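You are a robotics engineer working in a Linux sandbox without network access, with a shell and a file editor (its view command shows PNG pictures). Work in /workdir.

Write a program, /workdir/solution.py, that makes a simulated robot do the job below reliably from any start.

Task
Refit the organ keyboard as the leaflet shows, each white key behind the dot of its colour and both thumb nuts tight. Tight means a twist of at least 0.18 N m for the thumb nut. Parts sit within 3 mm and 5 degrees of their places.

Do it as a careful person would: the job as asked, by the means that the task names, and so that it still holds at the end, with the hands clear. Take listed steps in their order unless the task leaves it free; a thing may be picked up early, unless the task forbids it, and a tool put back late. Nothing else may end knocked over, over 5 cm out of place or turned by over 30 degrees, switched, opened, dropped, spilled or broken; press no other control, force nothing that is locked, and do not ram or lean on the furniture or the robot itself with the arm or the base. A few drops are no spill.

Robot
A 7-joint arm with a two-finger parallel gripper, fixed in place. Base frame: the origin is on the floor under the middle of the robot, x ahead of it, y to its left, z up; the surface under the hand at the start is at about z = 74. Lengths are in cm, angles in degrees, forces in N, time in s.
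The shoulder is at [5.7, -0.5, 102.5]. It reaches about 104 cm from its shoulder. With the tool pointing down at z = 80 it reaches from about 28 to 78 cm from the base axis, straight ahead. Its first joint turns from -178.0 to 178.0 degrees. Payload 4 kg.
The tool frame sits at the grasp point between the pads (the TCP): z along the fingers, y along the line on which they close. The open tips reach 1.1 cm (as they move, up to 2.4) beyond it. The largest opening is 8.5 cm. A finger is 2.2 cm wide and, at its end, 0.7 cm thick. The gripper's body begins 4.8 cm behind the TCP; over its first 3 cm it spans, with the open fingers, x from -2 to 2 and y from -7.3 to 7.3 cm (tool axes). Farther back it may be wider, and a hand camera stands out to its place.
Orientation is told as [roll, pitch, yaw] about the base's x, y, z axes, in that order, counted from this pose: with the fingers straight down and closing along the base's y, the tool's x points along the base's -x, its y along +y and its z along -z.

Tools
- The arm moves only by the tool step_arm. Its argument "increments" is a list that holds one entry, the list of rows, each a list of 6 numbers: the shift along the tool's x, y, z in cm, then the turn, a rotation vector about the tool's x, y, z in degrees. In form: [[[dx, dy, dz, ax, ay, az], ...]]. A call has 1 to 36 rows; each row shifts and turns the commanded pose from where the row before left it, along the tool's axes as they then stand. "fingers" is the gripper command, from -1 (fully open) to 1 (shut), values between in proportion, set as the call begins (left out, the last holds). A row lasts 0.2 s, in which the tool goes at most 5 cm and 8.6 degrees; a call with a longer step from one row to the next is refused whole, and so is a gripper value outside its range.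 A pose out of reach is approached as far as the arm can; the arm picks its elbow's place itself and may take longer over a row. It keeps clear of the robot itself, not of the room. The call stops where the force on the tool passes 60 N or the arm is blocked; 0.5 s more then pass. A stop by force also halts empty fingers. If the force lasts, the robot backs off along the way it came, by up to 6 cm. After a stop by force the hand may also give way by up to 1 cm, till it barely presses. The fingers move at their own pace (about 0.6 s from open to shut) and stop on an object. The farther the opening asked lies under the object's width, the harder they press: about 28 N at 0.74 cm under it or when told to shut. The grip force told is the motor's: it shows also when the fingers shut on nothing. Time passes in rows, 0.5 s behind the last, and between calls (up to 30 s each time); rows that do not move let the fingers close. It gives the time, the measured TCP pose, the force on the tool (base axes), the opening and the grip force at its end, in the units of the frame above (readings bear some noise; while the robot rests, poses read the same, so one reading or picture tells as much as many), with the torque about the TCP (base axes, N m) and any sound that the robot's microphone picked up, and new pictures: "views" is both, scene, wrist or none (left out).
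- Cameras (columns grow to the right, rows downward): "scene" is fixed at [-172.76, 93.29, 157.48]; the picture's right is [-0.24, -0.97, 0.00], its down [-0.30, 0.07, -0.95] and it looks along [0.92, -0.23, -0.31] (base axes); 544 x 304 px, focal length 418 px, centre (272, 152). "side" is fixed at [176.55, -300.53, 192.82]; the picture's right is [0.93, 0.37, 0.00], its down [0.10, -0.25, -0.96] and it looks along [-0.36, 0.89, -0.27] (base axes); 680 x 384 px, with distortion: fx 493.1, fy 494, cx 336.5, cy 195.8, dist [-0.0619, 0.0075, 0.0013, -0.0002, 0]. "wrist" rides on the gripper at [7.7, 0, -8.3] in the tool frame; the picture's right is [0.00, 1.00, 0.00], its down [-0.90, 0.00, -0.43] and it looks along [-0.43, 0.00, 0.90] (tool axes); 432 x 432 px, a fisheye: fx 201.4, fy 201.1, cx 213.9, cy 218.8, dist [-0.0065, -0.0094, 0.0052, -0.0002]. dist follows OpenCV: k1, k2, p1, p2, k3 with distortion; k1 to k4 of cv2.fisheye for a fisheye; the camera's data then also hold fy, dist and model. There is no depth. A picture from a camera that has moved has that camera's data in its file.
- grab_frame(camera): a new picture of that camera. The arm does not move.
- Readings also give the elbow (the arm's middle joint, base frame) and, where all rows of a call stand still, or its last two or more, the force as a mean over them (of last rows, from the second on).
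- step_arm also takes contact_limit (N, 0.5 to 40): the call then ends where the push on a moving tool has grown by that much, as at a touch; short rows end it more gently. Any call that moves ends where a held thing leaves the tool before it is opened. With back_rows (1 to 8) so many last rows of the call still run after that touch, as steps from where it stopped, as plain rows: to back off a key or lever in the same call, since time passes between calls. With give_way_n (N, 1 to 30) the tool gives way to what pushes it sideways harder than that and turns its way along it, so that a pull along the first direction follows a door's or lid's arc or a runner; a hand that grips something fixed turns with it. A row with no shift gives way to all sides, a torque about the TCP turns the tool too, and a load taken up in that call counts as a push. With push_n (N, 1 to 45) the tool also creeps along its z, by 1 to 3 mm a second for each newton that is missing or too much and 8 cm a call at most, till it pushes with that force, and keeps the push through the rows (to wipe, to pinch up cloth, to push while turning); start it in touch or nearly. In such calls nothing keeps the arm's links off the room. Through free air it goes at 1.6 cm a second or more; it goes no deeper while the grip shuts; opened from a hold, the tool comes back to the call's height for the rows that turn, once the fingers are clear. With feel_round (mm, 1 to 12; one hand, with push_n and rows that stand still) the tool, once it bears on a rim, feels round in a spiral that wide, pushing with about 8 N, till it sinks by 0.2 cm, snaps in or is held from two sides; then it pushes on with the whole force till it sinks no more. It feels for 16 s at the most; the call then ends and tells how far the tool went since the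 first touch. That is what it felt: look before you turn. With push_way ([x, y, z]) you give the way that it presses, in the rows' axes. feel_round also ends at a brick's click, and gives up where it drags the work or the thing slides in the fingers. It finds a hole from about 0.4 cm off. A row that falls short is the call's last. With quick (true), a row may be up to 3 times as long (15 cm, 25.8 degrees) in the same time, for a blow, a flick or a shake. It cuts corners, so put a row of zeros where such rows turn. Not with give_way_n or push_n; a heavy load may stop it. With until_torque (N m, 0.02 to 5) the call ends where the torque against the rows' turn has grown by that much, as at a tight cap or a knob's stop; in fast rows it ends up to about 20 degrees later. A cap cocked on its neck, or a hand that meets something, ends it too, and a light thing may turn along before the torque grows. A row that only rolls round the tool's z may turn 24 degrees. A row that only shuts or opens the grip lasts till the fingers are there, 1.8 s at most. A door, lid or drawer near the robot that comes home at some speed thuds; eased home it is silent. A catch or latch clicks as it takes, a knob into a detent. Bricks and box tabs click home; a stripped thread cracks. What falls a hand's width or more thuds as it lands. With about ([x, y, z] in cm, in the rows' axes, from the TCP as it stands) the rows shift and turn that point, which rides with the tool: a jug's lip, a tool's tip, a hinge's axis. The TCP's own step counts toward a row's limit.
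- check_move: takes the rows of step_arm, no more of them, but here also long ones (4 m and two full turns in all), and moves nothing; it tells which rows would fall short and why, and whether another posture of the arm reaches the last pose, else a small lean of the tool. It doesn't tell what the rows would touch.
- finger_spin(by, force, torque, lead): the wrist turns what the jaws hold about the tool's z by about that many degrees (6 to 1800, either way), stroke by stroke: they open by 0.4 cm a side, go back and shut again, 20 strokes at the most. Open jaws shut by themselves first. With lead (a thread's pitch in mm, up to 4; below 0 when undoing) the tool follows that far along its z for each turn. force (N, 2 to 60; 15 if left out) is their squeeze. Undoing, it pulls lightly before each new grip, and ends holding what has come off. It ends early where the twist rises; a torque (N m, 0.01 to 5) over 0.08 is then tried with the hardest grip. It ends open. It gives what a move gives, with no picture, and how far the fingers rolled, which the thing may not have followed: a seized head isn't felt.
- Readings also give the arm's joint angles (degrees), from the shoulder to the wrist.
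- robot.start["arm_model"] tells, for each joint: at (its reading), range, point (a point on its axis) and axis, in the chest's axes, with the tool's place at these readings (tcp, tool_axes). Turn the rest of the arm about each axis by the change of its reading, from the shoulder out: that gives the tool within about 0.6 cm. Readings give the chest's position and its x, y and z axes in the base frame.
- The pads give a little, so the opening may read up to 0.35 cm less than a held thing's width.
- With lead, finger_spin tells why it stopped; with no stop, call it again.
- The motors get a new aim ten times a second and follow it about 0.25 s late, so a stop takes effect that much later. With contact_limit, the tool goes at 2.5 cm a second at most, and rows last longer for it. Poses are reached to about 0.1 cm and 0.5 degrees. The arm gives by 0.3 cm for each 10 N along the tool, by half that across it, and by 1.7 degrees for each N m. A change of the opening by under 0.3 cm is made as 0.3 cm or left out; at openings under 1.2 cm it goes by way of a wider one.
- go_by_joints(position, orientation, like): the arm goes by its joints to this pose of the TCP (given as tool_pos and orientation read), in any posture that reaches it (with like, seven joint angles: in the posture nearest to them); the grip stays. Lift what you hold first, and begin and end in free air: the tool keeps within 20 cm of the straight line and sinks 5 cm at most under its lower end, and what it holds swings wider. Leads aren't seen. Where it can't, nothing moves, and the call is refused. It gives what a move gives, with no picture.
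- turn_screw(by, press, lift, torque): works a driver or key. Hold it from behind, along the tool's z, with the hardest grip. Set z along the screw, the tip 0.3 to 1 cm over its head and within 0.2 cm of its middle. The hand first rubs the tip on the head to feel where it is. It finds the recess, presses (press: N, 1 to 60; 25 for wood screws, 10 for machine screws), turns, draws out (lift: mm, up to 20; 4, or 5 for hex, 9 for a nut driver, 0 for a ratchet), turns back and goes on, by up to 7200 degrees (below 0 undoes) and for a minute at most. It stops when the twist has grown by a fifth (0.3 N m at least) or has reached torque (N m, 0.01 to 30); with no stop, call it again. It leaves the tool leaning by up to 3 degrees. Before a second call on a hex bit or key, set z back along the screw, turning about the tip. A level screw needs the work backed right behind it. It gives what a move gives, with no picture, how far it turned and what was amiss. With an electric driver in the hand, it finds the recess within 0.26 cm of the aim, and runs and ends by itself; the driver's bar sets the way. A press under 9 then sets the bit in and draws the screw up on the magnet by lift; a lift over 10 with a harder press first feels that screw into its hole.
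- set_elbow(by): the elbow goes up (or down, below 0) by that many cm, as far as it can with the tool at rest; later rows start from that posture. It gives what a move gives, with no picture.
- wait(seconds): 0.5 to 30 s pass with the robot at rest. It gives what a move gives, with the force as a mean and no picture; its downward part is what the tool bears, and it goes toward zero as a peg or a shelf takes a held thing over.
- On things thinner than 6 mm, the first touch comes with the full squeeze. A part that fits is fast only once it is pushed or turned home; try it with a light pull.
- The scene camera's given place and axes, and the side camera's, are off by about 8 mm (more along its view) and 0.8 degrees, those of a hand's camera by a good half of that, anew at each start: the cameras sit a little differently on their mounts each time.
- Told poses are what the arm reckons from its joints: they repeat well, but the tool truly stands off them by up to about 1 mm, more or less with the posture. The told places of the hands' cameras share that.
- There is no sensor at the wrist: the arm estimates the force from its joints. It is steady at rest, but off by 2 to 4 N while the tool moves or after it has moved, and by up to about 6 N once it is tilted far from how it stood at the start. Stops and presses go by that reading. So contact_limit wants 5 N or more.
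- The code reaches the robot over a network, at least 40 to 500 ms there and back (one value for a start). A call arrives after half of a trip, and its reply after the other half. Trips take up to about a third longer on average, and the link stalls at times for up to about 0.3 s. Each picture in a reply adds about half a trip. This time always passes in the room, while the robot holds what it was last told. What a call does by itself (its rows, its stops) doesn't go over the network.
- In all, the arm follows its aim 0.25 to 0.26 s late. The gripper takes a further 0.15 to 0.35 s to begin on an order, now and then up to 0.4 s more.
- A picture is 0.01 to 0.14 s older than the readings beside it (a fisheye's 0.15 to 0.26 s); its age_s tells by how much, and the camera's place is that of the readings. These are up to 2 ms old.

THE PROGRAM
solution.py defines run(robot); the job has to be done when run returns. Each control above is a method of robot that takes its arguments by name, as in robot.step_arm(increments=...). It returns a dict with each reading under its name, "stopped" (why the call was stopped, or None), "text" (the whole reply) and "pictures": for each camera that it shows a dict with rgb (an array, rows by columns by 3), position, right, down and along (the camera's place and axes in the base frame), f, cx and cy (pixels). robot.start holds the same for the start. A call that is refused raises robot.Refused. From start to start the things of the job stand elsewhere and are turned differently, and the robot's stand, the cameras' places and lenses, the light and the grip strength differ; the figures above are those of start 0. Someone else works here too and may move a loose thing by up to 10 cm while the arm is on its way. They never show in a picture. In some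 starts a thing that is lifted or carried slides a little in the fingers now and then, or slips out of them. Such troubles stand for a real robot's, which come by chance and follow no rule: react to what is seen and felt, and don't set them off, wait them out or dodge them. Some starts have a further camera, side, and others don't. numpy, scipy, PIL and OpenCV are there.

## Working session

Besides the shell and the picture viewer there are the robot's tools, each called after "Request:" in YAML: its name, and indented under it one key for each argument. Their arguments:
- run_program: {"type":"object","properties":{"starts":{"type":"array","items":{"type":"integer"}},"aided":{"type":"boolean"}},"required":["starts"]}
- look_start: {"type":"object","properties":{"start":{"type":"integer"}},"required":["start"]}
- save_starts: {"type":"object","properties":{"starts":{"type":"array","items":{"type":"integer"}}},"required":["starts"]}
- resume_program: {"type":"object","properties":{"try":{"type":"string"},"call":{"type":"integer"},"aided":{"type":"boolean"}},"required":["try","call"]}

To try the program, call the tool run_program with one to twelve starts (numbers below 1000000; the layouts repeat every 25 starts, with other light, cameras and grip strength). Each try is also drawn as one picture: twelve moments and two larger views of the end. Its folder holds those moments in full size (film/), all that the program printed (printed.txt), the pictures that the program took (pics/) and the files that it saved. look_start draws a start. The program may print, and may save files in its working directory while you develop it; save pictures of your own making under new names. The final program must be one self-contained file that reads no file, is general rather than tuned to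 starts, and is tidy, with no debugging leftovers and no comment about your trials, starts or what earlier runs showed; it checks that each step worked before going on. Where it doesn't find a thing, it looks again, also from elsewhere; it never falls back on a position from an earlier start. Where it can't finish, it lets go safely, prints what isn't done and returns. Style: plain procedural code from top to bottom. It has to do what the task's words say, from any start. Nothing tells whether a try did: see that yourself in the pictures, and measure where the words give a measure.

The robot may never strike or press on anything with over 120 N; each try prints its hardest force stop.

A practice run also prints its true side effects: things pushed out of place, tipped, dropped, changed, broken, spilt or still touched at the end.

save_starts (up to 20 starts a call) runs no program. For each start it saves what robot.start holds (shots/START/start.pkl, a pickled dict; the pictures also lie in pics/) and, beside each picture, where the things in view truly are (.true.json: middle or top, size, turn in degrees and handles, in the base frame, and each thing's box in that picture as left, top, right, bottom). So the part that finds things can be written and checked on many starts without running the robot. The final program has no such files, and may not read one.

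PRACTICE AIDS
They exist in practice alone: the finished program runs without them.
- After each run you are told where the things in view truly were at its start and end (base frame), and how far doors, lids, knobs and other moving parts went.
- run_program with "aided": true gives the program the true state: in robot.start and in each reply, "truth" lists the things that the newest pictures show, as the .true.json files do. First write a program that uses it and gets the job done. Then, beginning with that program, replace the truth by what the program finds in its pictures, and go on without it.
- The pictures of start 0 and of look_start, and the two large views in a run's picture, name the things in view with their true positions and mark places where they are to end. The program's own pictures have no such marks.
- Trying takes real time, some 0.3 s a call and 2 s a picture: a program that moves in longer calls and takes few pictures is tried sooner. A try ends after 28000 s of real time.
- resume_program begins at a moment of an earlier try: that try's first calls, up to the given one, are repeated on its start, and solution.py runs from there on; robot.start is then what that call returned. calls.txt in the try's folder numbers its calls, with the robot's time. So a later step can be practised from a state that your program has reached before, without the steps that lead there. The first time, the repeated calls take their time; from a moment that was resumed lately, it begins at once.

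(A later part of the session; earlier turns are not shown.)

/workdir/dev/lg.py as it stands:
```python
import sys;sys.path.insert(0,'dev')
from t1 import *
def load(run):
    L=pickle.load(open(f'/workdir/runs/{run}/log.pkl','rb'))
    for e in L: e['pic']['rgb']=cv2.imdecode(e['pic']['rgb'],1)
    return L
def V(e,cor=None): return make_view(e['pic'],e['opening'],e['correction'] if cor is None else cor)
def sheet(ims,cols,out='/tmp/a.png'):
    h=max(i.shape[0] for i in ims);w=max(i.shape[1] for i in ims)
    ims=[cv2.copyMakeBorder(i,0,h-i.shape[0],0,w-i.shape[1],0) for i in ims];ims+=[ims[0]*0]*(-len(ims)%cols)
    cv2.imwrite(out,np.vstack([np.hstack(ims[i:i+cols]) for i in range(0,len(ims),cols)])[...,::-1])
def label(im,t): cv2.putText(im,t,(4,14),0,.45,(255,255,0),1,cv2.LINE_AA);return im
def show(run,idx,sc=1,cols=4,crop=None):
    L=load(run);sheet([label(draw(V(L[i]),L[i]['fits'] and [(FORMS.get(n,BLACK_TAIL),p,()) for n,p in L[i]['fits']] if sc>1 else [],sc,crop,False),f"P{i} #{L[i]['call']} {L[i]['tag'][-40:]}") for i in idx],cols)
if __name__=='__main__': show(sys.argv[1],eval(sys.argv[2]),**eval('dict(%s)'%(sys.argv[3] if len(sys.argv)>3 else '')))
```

Request:
run_program:
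  starts: [7,8,9,11]

```text
start 7: the program ran to its end; ended at 1438 s after 552 calls; force stops 0; side effects: none; picture: runs/023_start7/film.png
truly, at the start (base frame, cm): key bed middle [37.4, 34.9, 77.0], turned -46.0 degrees; red dot key middle [53.0, 12.7, 75.2], turned -45.0 degrees; orange dot key middle [28.4, 48.3, 75.2], turned -47.0 degrees; yellow dot key middle [45.2, 20.5, 75.2], turned -45.0 degrees; green dot key middle [5.5, 55.3, 75.2], turned -48.0 degrees; teal dot key middle [16.1, 49.4, 75.2], turned -35.0 degrees; blue dot key middle [54.2, 5.7, 75.2], turned -58.0 degrees; purple dot key middle [13.5, 55.4, 75.2], turned -41.0 degrees; pink dot key middle [50.4, 18.0, 75.2], turned -51.0 degrees; black key middle [25.7, 61.6, 75.2], turned 47.0 degrees; black key middle [27.3, 66.7, 75.2], turned 45.0 degrees; black key middle [58.5, 0.4, 75.2], turned -59.0 degrees; black key middle [2.6, 64.6, 75.2], turned -35.0 degrees; black key middle [60.7, 24.2, 75.2], turned -138.0 degrees; key rail middle [25.5, 25.7, 74.5], turned -45.0 degrees; thumb nut middle [58.9, 32.8, 74.7], turned -26.0 degrees
truly, at the end (base frame, cm): key bed middle [37.5, 34.9, 77.0], turned -46.0 degrees; red dot key middle [32.4, 41.5, 77.7], turned -46.0 degrees; orange dot key middle [34.0, 39.8, 77.7], turned -46.0 degrees; yellow dot key middle [35.6, 38.1, 77.7], turned -46.0 degrees; green dot key middle [37.2, 36.4, 77.7], turned -46.0 degrees; teal dot key middle [38.8, 34.7, 77.7], turned -46.0 degrees; blue dot key middle [40.5, 33.0, 77.7], turned -46.0 degrees; purple dot key middle [42.1, 31.3, 77.7], turned -46.0 degrees; pink dot key middle [43.7, 29.6, 77.7], turned -46.0 degrees; black key middle [39.5, 37.4, 77.7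], turned -46.0 degrees; black key middle [41.3, 35.4, 77.7], turned -46.0 degrees; black key middle [43.2, 33.5, 77.7], turned -46.0 degrees; black key middle [36.7, 40.4, 77.7], turned -47.0 degrees; black key middle [34.7, 42.4, 77.7], turned -46.0 degrees; key rail middle [42.0, 39.1, 78.3], turned -46.0 degrees; thumb nut middle [34.2, 47.2, 79.5], turned -85.0 degrees
The keyboard is refitted and both thumb nuts are tight.
cpu 24.836251548

start 8: the program ran to its end; ended at 3102 s after 1462 calls; force stops 0; side effects: none; picture: runs/023_start8/film.png
truly, at the start (base frame, cm): key bed middle [35.7, 43.1, 77.0], turned -43.0 degrees; red dot key middle [50.5, 17.6, 75.2], turned -46.0 degrees; orange dot key middle [19.1, 48.6, 75.2], turned -46.0 degrees; yellow dot key middle [42.3, 25.7, 75.2], turned -46.0 degrees; green dot key middle [12.2, 66.8, 75.2], turned -43.0 degrees; teal dot key middle [12.7, 52.2, 75.2], turned -37.0 degrees; blue dot key middle [53.0, 10.7, 75.2], turned -46.0 degrees; purple dot key middle [9.2, 56.5, 75.2], turned -45.0 degrees; pink dot key middle [46.0, 22.1, 75.2], turned -42.0 degrees; black key middle [36.4, 63.4, 75.2], turned 48.0 degrees; black key middle [24.4, 64.1, 75.2], turned 33.0 degrees; black key middle [67.8, 10.5, 75.2], turned -3.0 degrees; black key middle [6.1, 71.8, 75.2], turned -62.0 degrees; black key middle [58.9, 27.5, 75.2], turned -132.0 degrees; key rail middle [22.9, 27.0, 74.5], turned -38.0 degrees; thumb nut middle [55.0, 36.9, 74.7], turned 39.0 degrees
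truly, at the end (base frame, cm): key bed middle [35.7, 43.1, 77.0], turned -43.0 degrees; red dot key middle [30.3, 49.3, 77.7], turned -43.0 degrees; orange dot key middle [32.0, 47.7, 77.7], turned -43.0 degrees; yellow dot key middle [33.7, 46.1, 77.7], turned -43.0 degrees; green dot key middle [35.4, 44.5, 77.7], turned -43.0 degrees; teal dot key middle [37.1, 42.9, 77.7], turned -43.0 degrees; blue dot key middle [38.9, 41.3, 77.7], turned -43.0 degrees; purple dot key middle [40.5, 39.6, 77.7], turned -43.0 degrees; pink dot key middle [42.3, 38.1, 77.7], turned -43.0 degrees; black key middle [39.6, 43.8, 77.7], turned -43.0 degrees; black key middle [37.6, 45.7, 77.7], turned -43.0 degrees; black key middle [32.6, 50.4, 77.7], turned -43.0 degrees; black key middle [41.6, 41.9, 77.7], turned -43.0 degrees; black key middle [34.6, 48.4, 77.7], turned -43.0 degrees; key rail middle [40.0, 47.5, 78.3], turned -43.0 degrees; thumb nut middle [52.4, 26.7, 74.7], turned 52.0 degrees
Stopped: the nut part could not be fitted.
Not fitted: nut
cpu 111.68374714800001

start 9: the program ran to its end; ended at 1389 s after 535 calls; force stops 0; side effects: none; picture: runs/023_start9/film.png
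truly, at the start (base frame, cm): key bed middle [51.3, -4.7, 77.0], turned -86.0 degrees; red dot key middle [44.0, -34.4, 75.2], turned -90.0 degrees; orange dot key middle [41.5, 12.5, 75.2], turned -90.0 degrees; yellow dot key middle [43.0, -24.0, 75.2], turned -90.0 degrees; green dot key middle [48.8, 30.3, 75.2], turned -90.0 degrees; teal dot key middle [37.7, 17.9, 75.2], turned -82.0 degrees; blue dot key middle [37.8, -38.8, 75.2], turned -87.0 degrees; purple dot key middle [39.5, 25.0, 75.2], turned -95.0 degrees; pink dot key middle [41.9, -28.7, 75.2], turned -95.0 degrees; black key middle [54.9, 17.0, 75.2], turned 17.0 degrees; black key middle [61.1, 18.9, 75.2], turned 1.0 degrees; black key middle [43.5, -44.0, 75.2], turned -96.0 degrees; black key middle [34.8, 35.6, 75.2], turned -72.0 degrees; black key middle [57.4, -29.6, 75.2], turned -180.0 degrees; key rail middle [31.9, -7.2, 74.5], turned -95.0 degrees; thumb nut middle [61.6, -25.7, 74.7], turned 5.0 degrees
truly, at the end (base frame, cm): key bed middle [51.3, -4.7, 77.0], turned -86.0 degrees; red dot key middle [51.6, 3.6, 77.7], turned -86.0 degrees; orange dot key middle [51.7, 1.3, 77.7], turned -86.0 degrees; yellow dot key middle [51.9, -1.1, 77.7], turned -86.0 degrees; green dot key middle [52.1, -3.5, 77.7], turned -86.0 degrees; teal dot key middle [52.3, -5.7, 77.7], turned -86.0 degrees; blue dot key middle [52.4, -8.1, 77.7], turned -86.0 degrees; purple dot key middle [52.6, -10.5, 77.7], turned -86.0 degrees; pink dot key middle [52.8, -12.8, 77.7], turned -86.0 degrees; black key middle [54.5, -4.1, 77.7], turned -86.0 degrees; black key middle [54.0, 2.9, 77.7], turned -86.0 degrees; black key middle [54.2, 0.0, 77.7], turned -86.0 degrees; black key middle [54.7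, -6.8, 77.7], turned -86.0 degrees; black key middle [54.9, -9.5, 77.7], turned -86.0 degrees; key rail middle [57.5, -4.2, 78.3], turned -86.0 degrees; thumb nut middle [56.7, 6.8, 79.5], turned -56.0 degrees
The keyboard is refitted and both thumb nuts are tight.
cpu 26.28796525

start 11: the program ran to its end; ended at 1768 s after 593 calls; force stops 0; side effects: none; picture: runs/023_start11/film.png
truly, at the start (base frame, cm): key bed middle [58.8, -0.9, 77.0], turned -84.0 degrees; red dot key middle [47.6, -29.5, 75.2], turned -90.0 degrees; orange dot key middle [46.0, 17.5, 75.2], turned -90.0 degrees; yellow dot key middle [46.5, -17.5, 75.2], turned -90.0 degrees; green dot key middle [49.2, 34.4, 75.2], turned -95.0 degrees; teal dot key middle [48.7, 23.4, 75.2], turned -98.0 degrees; blue dot key middle [43.5, -34.1, 75.2], turned -86.0 degrees; purple dot key middle [46.3, 29.1, 75.2], turned -88.0 degrees; pink dot key middle [43.6, -23.2, 75.2], turned -84.0 degrees; black key middle [68.5, 23.4, 75.2], turned 2.0 degrees; black key middle [74.6, 20.6, 75.2], turned 16.0 degrees; black key middle [59.7, -44.1, 75.2], turned -87.0 degrees; black key middle [40.6, 42.7, 75.2], turned -107.0 degrees; black key middle [59.6, -23.5, 75.2], turned 177.0 degrees; key rail middle [40.9, -2.5, 74.5], turned -104.0 degrees; thumb nut middle [66.4, -22.5, 74.7], turned -94.0 degrees
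truly, at the end (base frame, cm): key bed middle [58.9, -0.9, 77.0], turned -84.0 degrees; red dot key middle [58.8, 7.4, 77.7], turned -84.0 degrees; orange dot key middle [59.1, 5.1, 77.7], turned -84.0 degrees; yellow dot key middle [59.3, 2.7, 77.7], turned -84.0 degrees; green dot key middle [59.6, 0.4, 77.7], turned -84.0 degrees; teal dot key middle [59.8, -2.0, 77.7], turned -84.0 degrees; blue dot key middle [60.0, -4.3, 77.7], turned -84.0 degrees; purple dot key middle [60.3, -6.7, 77.7], turned -84.0 degrees; pink dot key middle [60.5, -9.0, 77.7], turned -84.0 degrees; black key middle [62.0, -0.2, 77.7], turned -84.0 degrees; black key middle [62.5, -5.6, 77.7], turned -84.0 degrees; black key middle [61.6, 3.9, 77.7], turned -84.0 degrees; black key middle [61.3, 6.7, 77.7], turned -84.0 degrees; black key middle [62.3, -2.8, 77.7], turned -84.0 degrees; key rail middle [65.0, -0.1, 78.3], turned 96.0 degrees; thumb nut middle [63.8, 10.8, 79.5], turned -2.0 degrees
The keyboard is refitted and both thumb nuts are tight.
cpu 31.338368096000004
```

```bash
cd /workdir; cp -r src src_v2; for s in 7 9 11; do echo == $s; grep -E '^>> (CAL|PICK|LOWER|PUT|SEATED|STRAY|NOT|TURN|TIGHT|INSP)' runs/023_start$s/trace.txt | grep -vE 'PICK .* True|LOWER .* True|SEATED .* True share (0.[7-9]|1)' | cut -c1-200; done; echo == 8;  grep -nE '^>> (CAL|PARTS|PICK|LOWER|PUT|SEATED|STRAY|NOT|TURN|TIGHT|INSP|INSTALLED)' runs/023_start8/trace.txt | grep -vE 'SEATED .* True share (0.[7-9]|1)' | cut -c1-200 | sed -n '1,4p;40,110p'
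```

```text
== 7
>> CAL True [ 0.27  0.07  0.4  -0.02 -0.16  0.5 ] 74.00057193210226 [ 37.45  34.84  74.     0.     0.   -46.21]
>> PUT
>> SEATED black False share 0.00
>> INSPECT []
>> INSPECT []
>> TIGHT True
>> TIGHT True
>> SEATED nut False share 0.00
>> INSPECT []
== 9
>> CAL True [-0.05 -0.11  0.96 -0.19 -0.29 -0.29] 74.08297213283366 [ 51.39  -4.58  74.08   0.     0.   -85.84]
>> SEATED black True share 0.65
>> SEATED black True share 0.57
>> SEATED black False share 0.00
>> INSPECT []
>> INSPECT []
>> TIGHT True
>> TIGHT True
>> SEATED nut False share 0.00
>> INSPECT []
== 11
>> CAL True [-0.16  0.12 -0.04  0.03  0.06 -0.11] 73.99702478465319 [ 58.85  -0.91  74.     0.     0.   -83.95]
>> NOT THERE yellow share 0.16
>> PICK yellow False
>> STRAY yellow near [ 46.36 -17.58  74.  ] ('yellow', array([ 43.57, -18.66,  73.9 ]), np.float64(-90.1), 'tilt 0 share 0.84')
>> PUT
>> PUT
>> SEATED black False share 0.00
>> INSPECT []
>> SEATED rail False share 0.91
>> SEATED rail False share 0.90
>> INSPECT ['rail']
>> STRAY rail near [64.94 -0.24 77.74] ('rail', array([64.98, -0.14, 77.67]), np.float64(6.2), 'tilt 1 share 0.92')
>> TIGHT True
>> TIGHT True
>> SEATED nut False share 0.00
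>> INSPECT []
== 8
40:>> CAL True [ 0.62  0.04  0.53 -0.03  0.    0.02] 73.96277570299624 [ 35.75  43.05  73.96   0.     0.   -43.04]
41:>> PARTS [('black', 67.8, 10.5, -3.2, 0.8), ('rail', 22.9, 26.9, 52.1, 0.7), ('black', 58.9, 27.4, -132.4, 0.7), ('blue', 52.9, 10.6, -46.2, 0.7), ('black', 24.4, 64.1, 33.5, 0.7), ('teal', 12.7, 5
56:>> PICK red True
77:>> LOWER red True
592:>> PUT
605:>> PICK black True
663:>> LOWER black True
672:>> INSTALLED black
689:>> PICK black True
698:>> PUT
711:>> PICK black True
715:>> LOWER black False
724:>> STRAY black near [16.61 53.35 77.67] ('black', array([39.43, 43.39, 77.11]), np.float64(-53.8), 'tilt 35 share 0.93')
733:>> NOT THERE black share 0.38
734:>> PICK black False
747:>> STRAY black near [39.43 43.39 77.11] ('black overturned', array([12.56, 55.57, 76.43]), np.float64(19.5), 'tilt 55 share 0.77')
756:>> NOT THERE black overturned share 0.45
757:>> PICK black overturned False
766:>> STRAY black near [12.56 55.57 76.43] ('black', array([-7.4 , 78.29, 78.79]), np.float64(-44.9), 'tilt 5 share 0.98')
770:>> PICK black False
778:>> STRAY black near [-7.4  78.29 78.79] ('black facing left', array([ 8.74, 56.95, 73.91]), np.float64(-14.5), 'tilt 2 share 0.94')
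793:>> PICK black facing left True
804:>> PUT
813:>> STRAY black near [ 7.64 57.01 73.92] ('black facing left', array([ 7.58, 57.02, 73.94]), np.float64(-121.4), 'tilt 1 share 0.96')
823:>> TURNED black facing left
832:>> STRAY black near [ 7.58 56.97 77.04] ('black facing left', array([ 7.99, 56.65, 73.96]), np.float64(-128.8), 'tilt 2 share 0.94')
844:>> TURNED black facing left
853:>> STRAY black near [ 8.05 56.72 77.22] ('black facing left', array([ 8.76, 57.67, 73.94]), np.float64(-130.0), 'tilt 4 share 0.94')
870:>> TURNED black facing left
879:>> STRAY black near [ 8.75 57.61 75.07] ('black', array([ 7.94, 56.83, 74.03]), np.float64(-129.7), 'tilt 1 share 0.89')
893:>> PICK black True
924:>> LOWER black True
933:>> INSTALLED black
950:>> SEATED blue False share 0.91
963:>> SEATED black False share 0.00
971:>> INSPECT []
986:>> PICK rail True
1003:>> LOWER rail True
1011:>> SEATED rail False share 0.87
1026:>> STRAY rail near [39.91 47.52 77.67] ('rail', array([40.02, 47.44, 77.66]), np.float64(46.9), 'tilt 1 share 0.84')
1028:>> INSTALLED rail
1037:>> SEATED rail False share 0.86
1042:>> SEATED rail False share 0.90
1043:>> INSPECT ['rail']
1058:>> STRAY rail near [39.91 47.57 77.7 ] ('rail', array([40.02, 47.49, 77.65]), np.float64(47.0), 'tilt 0 share 0.85')
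1060:>> INSTALLED rail
1076:>> PICK nut True
1098:>> LOWER nut True
1102:>> TIGHT True
1114:>> INSTALLED nut
1130:>> PICK nut True
1141:>> LOWER nut False
1152:>> PUT
1188:>> PICK nut True
1198:>> LOWER nut False
1209:>> PUT
1245:>> PICK nut True
1260:>> LOWER nut False
1271:>> PUT
1309:>> PICK nut True
1321:>> LOWER nut False
1332:>> PUT
1368:>> PICK nut True
1383:>> LOWER nut False
1394:>> PUT
1432:>> PICK nut True
1443:>> LOWER nut False
1454:>> PUT
1492:>> PICK nut True
1509:>> LOWER nut False
1520:>> PUT
1558:>> PICK nut True
1570:>> LOWER nut False
1581:>> PUT
1617:>> PICK nut True
```

View /workdir/runs/023_start8/film.png

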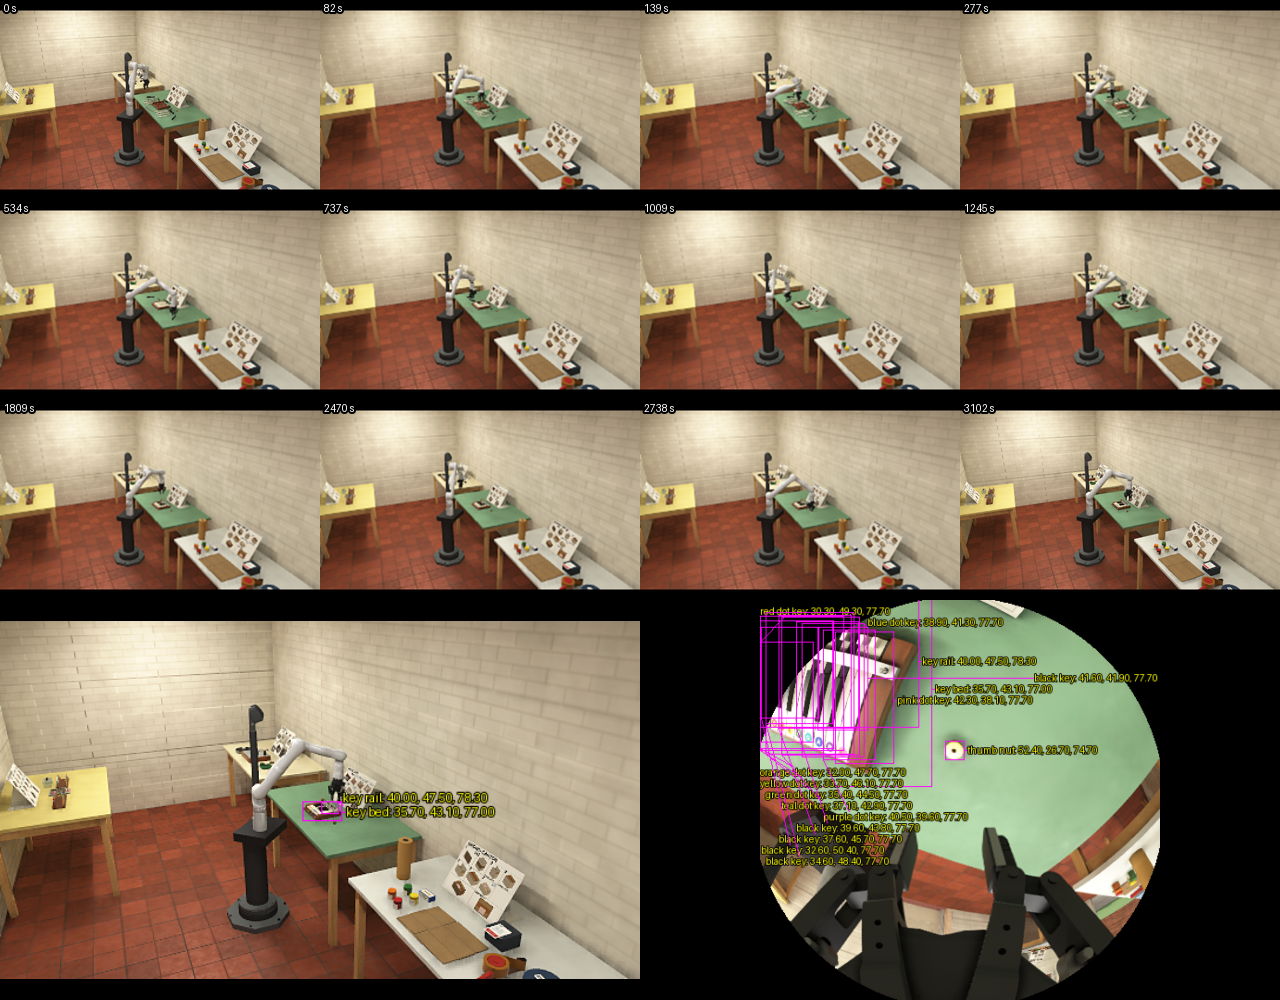

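```bash
cd /workdir && sed -n '1076,1200p' runs/023_start8/trace.txt | cut -c1-210 | sed 's/do_stage\/install\///; s/F=\[[^]]*\]//'
```

```text
>> PICK nut True
  #723 t=1421 lower_in/travel/swing p=[54.95 36.72 81.03] pol=[  37.   61. -142.   -0.   -0.] w=2.55  j3,7=23,-129  
  #724 t=1424 lower_in/travel/swing p=[48.67 30.29 80.48] pol=[  35.   52. -141.    0.   -0.] w=2.55  j3,7=23,-124  
  #725 t=1432 lower_in/travel/swing p=[48.5  30.49 80.83] pol=[ 36.  52. 116.   0.  -0.] w=2.55  j3,7=-44,85  
  #726 t=1434 lower_in/travel/swing p=[48.7  30.25 80.55] pol=[ 35.  52. 150.  -0.   0.] w=2.55  j3,7=-51,114  
  #727 t=1438 lower_in/travel/swing p=[27.62 50.98 82.82] pol=[ 67.  55. 150.  -0.   0.] w=2.55  j3,7=-56,116  
  #728 t=1439 lower_in/travel/swing p=[31.76 55.09 84.07] pol=[ 65.  61. 150.  -0.  -1.] w=2.55  j3,7=-55,122  
  #729 t=1441 lower_in/travel/swing p=[31.78 55.07 84.42] pol=[ 65.  61. 150.   0.  -0.] w=2.55  j3,7=-56,122  
  #730 t=1442 lower_in/line_up/move p=[31.78 55.16 84.48] pol=[ 65.  61. 150.  -0.  -0.] w=2.55  j3,7=-55,122  
  #731 t=1443 lower_in/line_up/look P168 p=[31.83 55.16 84.48] pol=[ 65.  61. 150.  -0.  -0.] w=2.55  j3,7=-55,122  
>> held nut [-0.02  0.02  0.02 -0.26  0.   -0.  ] True share 0.88
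>> bed True [ 35.79  43.09  73.91   0.     0.05 -43.05] share 0.78
>> ends nut [0.01 0.05 0.14 0.   0.05 0.15]
  #732 t=1445 lower_in/line_up/move p=[31.77 55.14 83.19] pol=[ 65.  61. 150.  -0.  -1.] w=2.55  j3,7=-55,122  
  #733 t=1446 lower_in/line_up/look P169 p=[31.82 55.18 83.19] pol=[ 65.  61. 150.  -0.  -0.] w=2.55  j3,7=-55,122  
>> held nut [-0.01  0.02  0.02 -0.26  0.   -0.  ] True share 0.84
>> bed True [ 35.8   43.12  73.93   0.     0.02 -42.99] share 0.79
>> ends nut [ 0.    0.04 -0.06 -0.    0.04 -0.06]
  #734 t=1449 lower_in/move p=[31.82 55.14 82.26] pol=[ 65.  61. 150.   0.  -0.] w=2.53  j3,7=-55,122  
  #735 t=1450 lower_in/look P170 p=[31.8  55.1  82.25] pol=[ 65.  61. 150.   0.  -0.] w=2.53  j3,7=-55,122  
>> held nut [-0.02 -0.02  0.02 -0.26  0.   -0.  ] True share 0.80
>> ends nut [ 0.04 -0.1   0.7   0.04 -0.1   0.7 ]
>> LOWER nut True
  #736 t=1515 make_fast/tighten p=[31.95 55.16 81.92] pol=[  65.   61. -160.    0.    0.] w=3.81  j3,7=23,-147  
  #737 t=1575 make_fast/tighten p=[31.93 55.08 81.63] pol=[ 65.  61. 180.   0.  -0.] w=3.61  j3,7=29,-163  
  #738 t=1626 make_fast/tighten p=[31.75 55.27 81.65] pol=[65. 61. -6.  0. -0.] w=3.63  j3,7=-12,-13 the twist at the wrist rose to the torque asked for 
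>> TIGHT True
  #739 t=1628 make_fast/back_off/set_fingers p=[31.75 55.27 81.65] pol=[65. 61. -6.  0. -0.] w=4.11  j3,7=-12,-13  
  #740 t=1630 make_fast/back_off/move p=[31.78 55.33 83.65] pol=[65. 61. -6.  0. -0.] w=4.11  j3,7=-12,-12  
  #741 t=1631 make_fast/back_off/set_fingers p=[31.78 55.33 83.64] pol=[65. 61. -6.  0. -0.] w=8.51  j3,7=-12,-12  
  #742 t=1633 make_fast/back_off/travel/swing p=[31.77 55.28 85.21] pol=[65. 61. -6.  0. -0.] w=8.51  j3,7=-12,-12  
  #743 t=1634 make_fast/back_off/travel/swing p=[27.53 51.05 85.16] pol=[67. 55. -6. -0. -0.] w=8.51  j3,7=-13,-14  
  #744 t=1640 make_fast/back_off/travel/swing p=[27.77 50.87 85.11] pol=[ 67.  55. 150.   0.   1.] w=8.51  j3,7=-50,121  
  #745 t=1641 make_fast/back_off/travel/swing p=[31.8  55.18 85.22] pol=[ 65.  61. 150.  -0.  -0.] w=8.51  j3,7=-48,126  
  #746 t=1642 make_fast/back_off/look P171 p=[31.82 55.22 85.26] pol=[ 65.  61. 150.  -0.  -0.] w=8.51  j3,7=-48,126  
>> bed True [ 35.8   43.17  73.91  -0.03  -0.   -43.08] share 0.82
>> ends nut [ 0.04 -0.    0.03  0.04 -0.    0.03]
>> SEATED nut True share 0.84
>> INSTALLED nut
>> GRIP nut [0. 0. 0.] 1.5
  #747 t=1644 pick_up/grasp/set_fingers p=[31.82 55.22 85.26] pol=[ 65.  61. 150.  -0.  -0.] w=4.07  j3,7=-48,125  
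  #748 t=1646 pick_up/grasp/travel/swing p=[27.66 51.   85.33] pol=[ 67.  55. 150.   0.  -0.] w=4.07  j3,7=-50,120  
  #749 t=1649 pick_up/grasp/travel/swing p=[55.26 24.05 85.3 ] pol=[ 26.  55. 136.  -0.   0.] w=4.07  j3,7=-40,111  
  #750 t=1651 pick_up/grasp/travel/swing p=[64.59 33.7  85.34] pol=[ 30.  68. 135.   0.   0.] w=4.07  j3,7=-38,122  
  #751 t=1652 pick_up/grasp/travel/swing p=[64.67 33.49 83.82] pol=[ 30.  68. 135.  -0.  -0.] w=4.07  j3,7=-38,121  
  #752 t=1654 pick_up/grasp/straighten_arm p=[64.67 33.54 83.87] pol=[ 30.  68. 135.  -0.  -0.] w=4.07  j3,7=-4,133  
  #753 t=1657 pick_up/grasp/move p=[64.62 33.53 79.59] pol=[ 30.  68. 135.   0.   0.] w=4.07  j3,7=-4,133  
  #754 t=1658 pick_up/grasp/close_look/look P172 p=[64.68 33.5  79.65] pol=[ 30.  68. 135.   0.   0.] w=4.07  j3,7=-4,133  
  #755 t=1659 pick_up/grasp/move p=[64.74 33.66 78.84] pol=[ 30.  68. 136.   0.   0.] w=4.07  j3,7=-4,134  
  #756 t=1661 pick_up/grasp/move p=[64.68 33.64 76.93] pol=[ 30.  68. 135.  -0.  -0.] w=4.07  j3,7=-4,133  
  #757 t=1663 pick_up/grasp/set_fingers p=[64.71 33.62 76.81] pol=[ 30.  68. 135.  -0.  -0.] w=2.40  j3,7=-4,133  
  #758 t=1665 pick_up/grasp/move p=[64.69 33.67 79.96] pol=[ 30.  68. 135.   0.  -0.] w=2.40  j3,7=-3,134  
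  #759 t=1666 pick_up/look P173 p=[64.66 33.63 79.85] pol=[ 30.  68. 135.  -0.  -0.] w=2.40  j3,7=-3,134  
>> held nut [-0.02 -0.04  0.06 -0.18  0.   -0.  ] True share 0.93
>> PICK nut True
  #760 t=1667 lower_in/travel/swing p=[64.63 33.62 80.29] pol=[ 30.  68. 135.  -0.  -0.] w=2.40  j3,7=-3,134  
  #761 t=1669 lower_in/travel/swing p=[55.16 23.87 80.34] pol=[ 26.  55. 135.   0.   0.] w=2.40  j3,7=-3,133  
  #762 t=1677 lower_in/travel/swing p=[55.18 24.19 80.29] pol=[  26.   55. -123.   -0.   -0.] w=2.40  j3,7=59,-85  
  #763 t=1679 lower_in/travel/swing p=[55.11 23.84 80.29] pol=[  26.   55. -150.    0.    0.] w=2.40  j3,7=64,-110  
  #764 t=1681 lower_in/travel/swing p=[43.53 35.44 82.84] pol=[  43.   52. -150.    0.   -0.] w=2.40  j3,7=64,-108  
  #765 t=1683 lower_in/travel/swing p=[48.18 40.05 83.93] pol=[  44.   58. -150.   -0.    0.] w=2.40  j3,7=62,-117  
  #766 t=1684 lower_in/line_up/move p=[48.15 40.05 84.36] pol=[  44.   58. -150.    0.   -0.] w=2.40  j3,7=62,-116  
  #767 t=1685 lower_in/line_up/look P174 p=[48.1  39.93 84.37] pol=[  43.   58. -150.    0.   -0.] w=2.40  j3,7=62,-116  
>> held nut [-0.02 -0.04  0.06 -0.18  0.   -0.  ] True share 0.86
>> bed False [ 35.57  43.02  73.91  -0.03  -0.   -42.47] share 0.42
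>> LOWER nut False
  #768 t=1687 put_down/travel/swing p=[48.03 39.99 84.  ] pol=[  44.   58. -150.    0.   -0.] w=2.40  j3,7=63,-116  
  #769 t=1689 put_down/travel/swing p=[43.59 35.31 82.78] pol=[  43.   52. -149.   -0.    0.] w=2.40  j3,7=64,-109  
  #770 t=1691 put_down/travel/swing p=[52.5  26.37 80.29] pol=[  30.   53. -150.    0.   -0.] w=2.40  j3,7=64,-109  
  #771 t=1693 put_down/travel/swing p=[57.31 31.33 80.31] pol=[  31.   60. -150.    0.   -0.] w=2.40  j3,7=62,-117  
  #772 t=1694 put_down/look P175 p=[57.32 31.33 80.37] pol=[  31.   60. -150.    0.   -0.] w=2.40  j3,7=62,-117  
>> held nut [-0.02 -0.04  0.06 -0.18  0.   -0.  ] True share 0.98
  #773 t=1695 put_down/lay_down/move p=[57.26 31.29 77.73] pol=[  31.   60. -150.    0.    0.] w=2.40  j3,7=61,-116  
  #774 t=1698 put_down/lay_down/move p=[57.2  31.29 76.79] pol=[  31.   60. -150.    0.   -0.] w=2.40  j3,7=61,-115  
  #775 t=1700 put_down/lay_down/set_fingers p=[57.2  31.29 76.8 ] pol=[  31.   60. -150.   -0.   -0.] w=3.81  j3,7=61,-115  
  #776 t=1702 put_down/lay_down/move p=[57.18 31.28 81.09] pol=[  31.   60. -150.   -0.   -0.] w=3.85  j3,7=62,-117  
>> PUT
  #777 t=1704 find_bed/travel/swing p=[57.19 31.17 97.96] pol=[  31.   60. -150.   -0.   -0.] w=3.81  j3,7=67,-124  
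  #778 t=1706 find_bed/travel/swing p=[52.49 26.52 97.93] pol=[  30.   54. -150.    0.   -0.] w=3.81  j3,7=72,-117  
  #779 t=1713 find_bed/travel/swing p=[38.52 40.34 97.93] pol=[51. 52. 85.  0. -0.] w=3.81  j3,7=11,90  
  #780 t=1714 find_bed/travel/swing p=[38.31 40.58 97.96] pol=[51. 52. 90. -0.  0.] w=3.81  j3,7=10,94  
  #781 t=1716 find_bed/travel/swing p=[38.67 40.99 97.92] pol=[51. 52. 90. -0.  0.] w=3.81  j3,7=10,94  
  #782 t=1717 find_bed/look P176 p=[38.79 40.9  97.93] pol=[51. 52. 90.  0.  0.] w=3.81  j3,7=10,94  
  #783 t=1720 find_bed/sweep/set_fingers p=[38.79 40.9  97.93] pol=[51. 52. 90.  0.  0.] w=8.51  j3,7=10,94  
  #784 t=1721 find_bed/sweep/travel/swing p=[38.4 40.5 98. ] pol=[51. 52. 90.  0.  0.] w=8.51  j3,7=10,94  
  #785 t=1727 find_bed/sweep/travel/swing p=[29.65 41.81 97.89] pol=[ 61.  48. -90.  -1.  -0.] w=8.51  j3,7=51,-68  
  #786 t=1728 find_bed/sweep/look P177 p=[29.74 41.65 97.96] pol=[ 60.  48. -90.  -0.  -0.] w=8.51  j3,7=51,-68  
  #787 t=1730 find_bed/sweep/travel/swing p=[15.74 47.07 98.04] pol=[ 78.  48. -90.  -0.   0.] w=8.51  j3,7=31,-77  
  #788 t=1731 find_bed/sweep/look P178 p=[15.73 47.02 98.02] pol=[ 78.  48. -90.  -0.   0.] w=8.51  j3,7=31,-77  
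  #789 t=1734 find_bed/sweep/travel/swing p=[ 0.73 47.71 98.01] pol=[ 96.  48. -90.   0.   0.] w=8.51  j3,7=-0,-90  
  #790 t=1734 find_bed/sweep/look P179 p=[ 0.73 47.71 98.01] pol=[ 96.  48. -90.   0.  -0.] w=8.51  j3,7=-0,-90  
  #791 t=1736 find_bed/sweep/travel/swing p=[-13.74  43.77  98.01] pol=[114.  48. -90.  -0.  -0.] w=8.51  j3,7=-32,-104  
  #792 t=1737 find_bed/sweep/look P180 p=[-13.69  43.76  98.02] pol=[114.  48. -90.  -0.  -0.] w=8.51  j3,7=-32,-104  
  #793 t=1742 find_bed/sweep/travel/swing p=[41.38 32.23 97.95] pol=[ 42.  48. -90.  -0.   0.] w=8.51  j3,7=-4,-92  
  #794 t=1743 find_bed/sweep/look P181 p=[41.47 32.22 97.94] pol=[ 42.  48. -90.  -0.   0.] w=8.51  j3,7=-4,-92  
  #795 t=1745 find_bed/sweep/travel/swing p=[49.75 19.75 97.9 ] pol=[ 24.  48. -90.   1.  -0.] w=8.51  j3,7=3,-88  
  #796 t=1746 find_bed/sweep/look P182 p=[49.66 19.73 97.91] pol=[ 24.  48. -90.   0.  -0.] w=8.51  j3,7=3,-89  
  #797 t=1748 find_bed/sweep/travel/swing p=[53.73  5.29 98.01] pol=[  6.  48. -90.  -0.   0.] w=8.51  j3,7=8,-87  
  #798 t=1749 find_bed/sweep/look P183 p=[53.8   5.31 97.96] pol=[  6.  48. -90.  -0.   0.] w=8.51  j3,7=8,-87  
>> GRIP nut [0. 0. 0.] 1.5
  #799 t=1753 pick_up/grasp/set_fingers p=[53.8   5.31 97.97] pol=[  6.  48. -90.  -0.   0.] w=4.16  j3,7=8,-87  
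  #800 t=1755 pick_up/grasp/travel/swing p=[52.45 26.49 98.07] pol=[  30.   53. -135.    0.   -0.] w=4.16  j3,7=11,-130  
  #801 t=1757 pick_up/grasp/travel/swing p=[57.22 31.28 97.95] pol=[  31.   60. -135.   -0.    0.] w=4.16  j3,7=11,-131  
  #802 t=1759 pick_up/grasp/travel/swing p=[57.14 31.37 83.78] pol=[  32.   60. -136.    0.   -0.] w=4.16  j3,7=9,-130  
  #803 t=1761 pick_up/grasp/move p=[57.24 31.26 79.76] pol=[  31.   60. -135.    0.   -0.] w=4.16  j3,7=9,-129  
  #804 t=1762 pick_up/grasp/close_look/look P184 p=[57.29 31.29 79.78] pol=[  31.   60. -135.    0.   -0.] w=4.16  j3,7=9,-129  
  #805 t=1764 pick_up/grasp/move p=[57.16 31.37 78.77] pol=[  32.   60. -135.    0.    0.] w=4.16  j3,7=8,-129  
  #806 t=1766 pick_up/grasp/move p=[57.22 31.29 76.92] pol=[  31.   60. -135.    0.   -0.] w=4.16  j3,7=9,-130  
  #807 t=1767 pick_up/grasp/set_fingers p=[57.23 31.3  76.94] pol=[  31.   60. -135.    0.   -0.] w=2.55  j3,7=9,-130  
  #808 t=1769 pick_up/grasp/move p=[57.28 31.34 79.92] pol=[  31.   60. -135.    0.   -0.] w=2.55  j3,7=9,-130  
  #809 t=1770 pick_up/look P185 p=[57.27 31.31 79.86] pol=[  31.   60. -135.    0.   -0.] w=2.55  j3,7=9,-130  
>> held nut [-0.02  0.   -0.08 -0.23 -0.    0.  ] True share 0.96
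>> PICK nut True
  #810 t=1772 lower_in/travel/swing p=[57.26 31.27 80.48] pol=[  31.   60. -135.    0.   -0.] w=2.55  j3,7=9,-130  
  #811 t=1774 lower_in/travel/swing p=[52.58 26.51 80.53] pol=[  30.   54. -135.   -0.    0.] w=2.55  j3,7=10,-128  
  #812 t=1776 lower_in/travel/swing p=[43.61 35.45 82.94] pol=[  43.   52. -150.    0.    0.] w=2.55  j3,7=11,-142  
  #813 t=1777 lower_in/travel/swing p=[48.03 39.91 84.13] pol=[  44.   58. -150.   -0.    0.] w=2.55  j3,7=11,-144  
  #814 t=1779 lower_in/travel/swing p=[48.05 40.05 84.48] pol=[  44.   58. -150.    0.   -0.] w=2.55  j3,7=10,-144  
  #815 t=1780 lower_in/line_up/move p=[48.12 39.96 84.43] pol=[  43.   58. -150.    0.   -0.] w=2.55  j3,7=10,-144  
  #816 t=1781 lower_in/line_up/look P186 p=[48.08 39.97 84.45] pol=[  44.   58. -150.    0.   -0.] w=2.55  j3,7=10,-144  
>> held nut [-0.02 -0.   -0.08 -0.24  0.   -0.  ] True share 0.87
>> bed False [ 35.46  43.07  73.93  -0.03   0.01 -41.94] share 0.41
>> LOWER nut False
  #817 t=1783 put_down/travel/swing p=[48.02 39.94 84.15] pol=[  44.   58. -150.    0.   -0.] w=2.55  j3,7=10,-144  
  #818 t=1784 put_down/travel/swing p=[43.56 35.42 83.03] pol=[  43.   52. -150.   -0.    0.] w=2.55  j3,7=11,-143  
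```

```bash
cd /workdir && python3 dev/lg.py 023_start8 "[174,176,168,169]" "sc=2,cols=2,crop=(0,0,432,330)"
```

```text
(no output)
```

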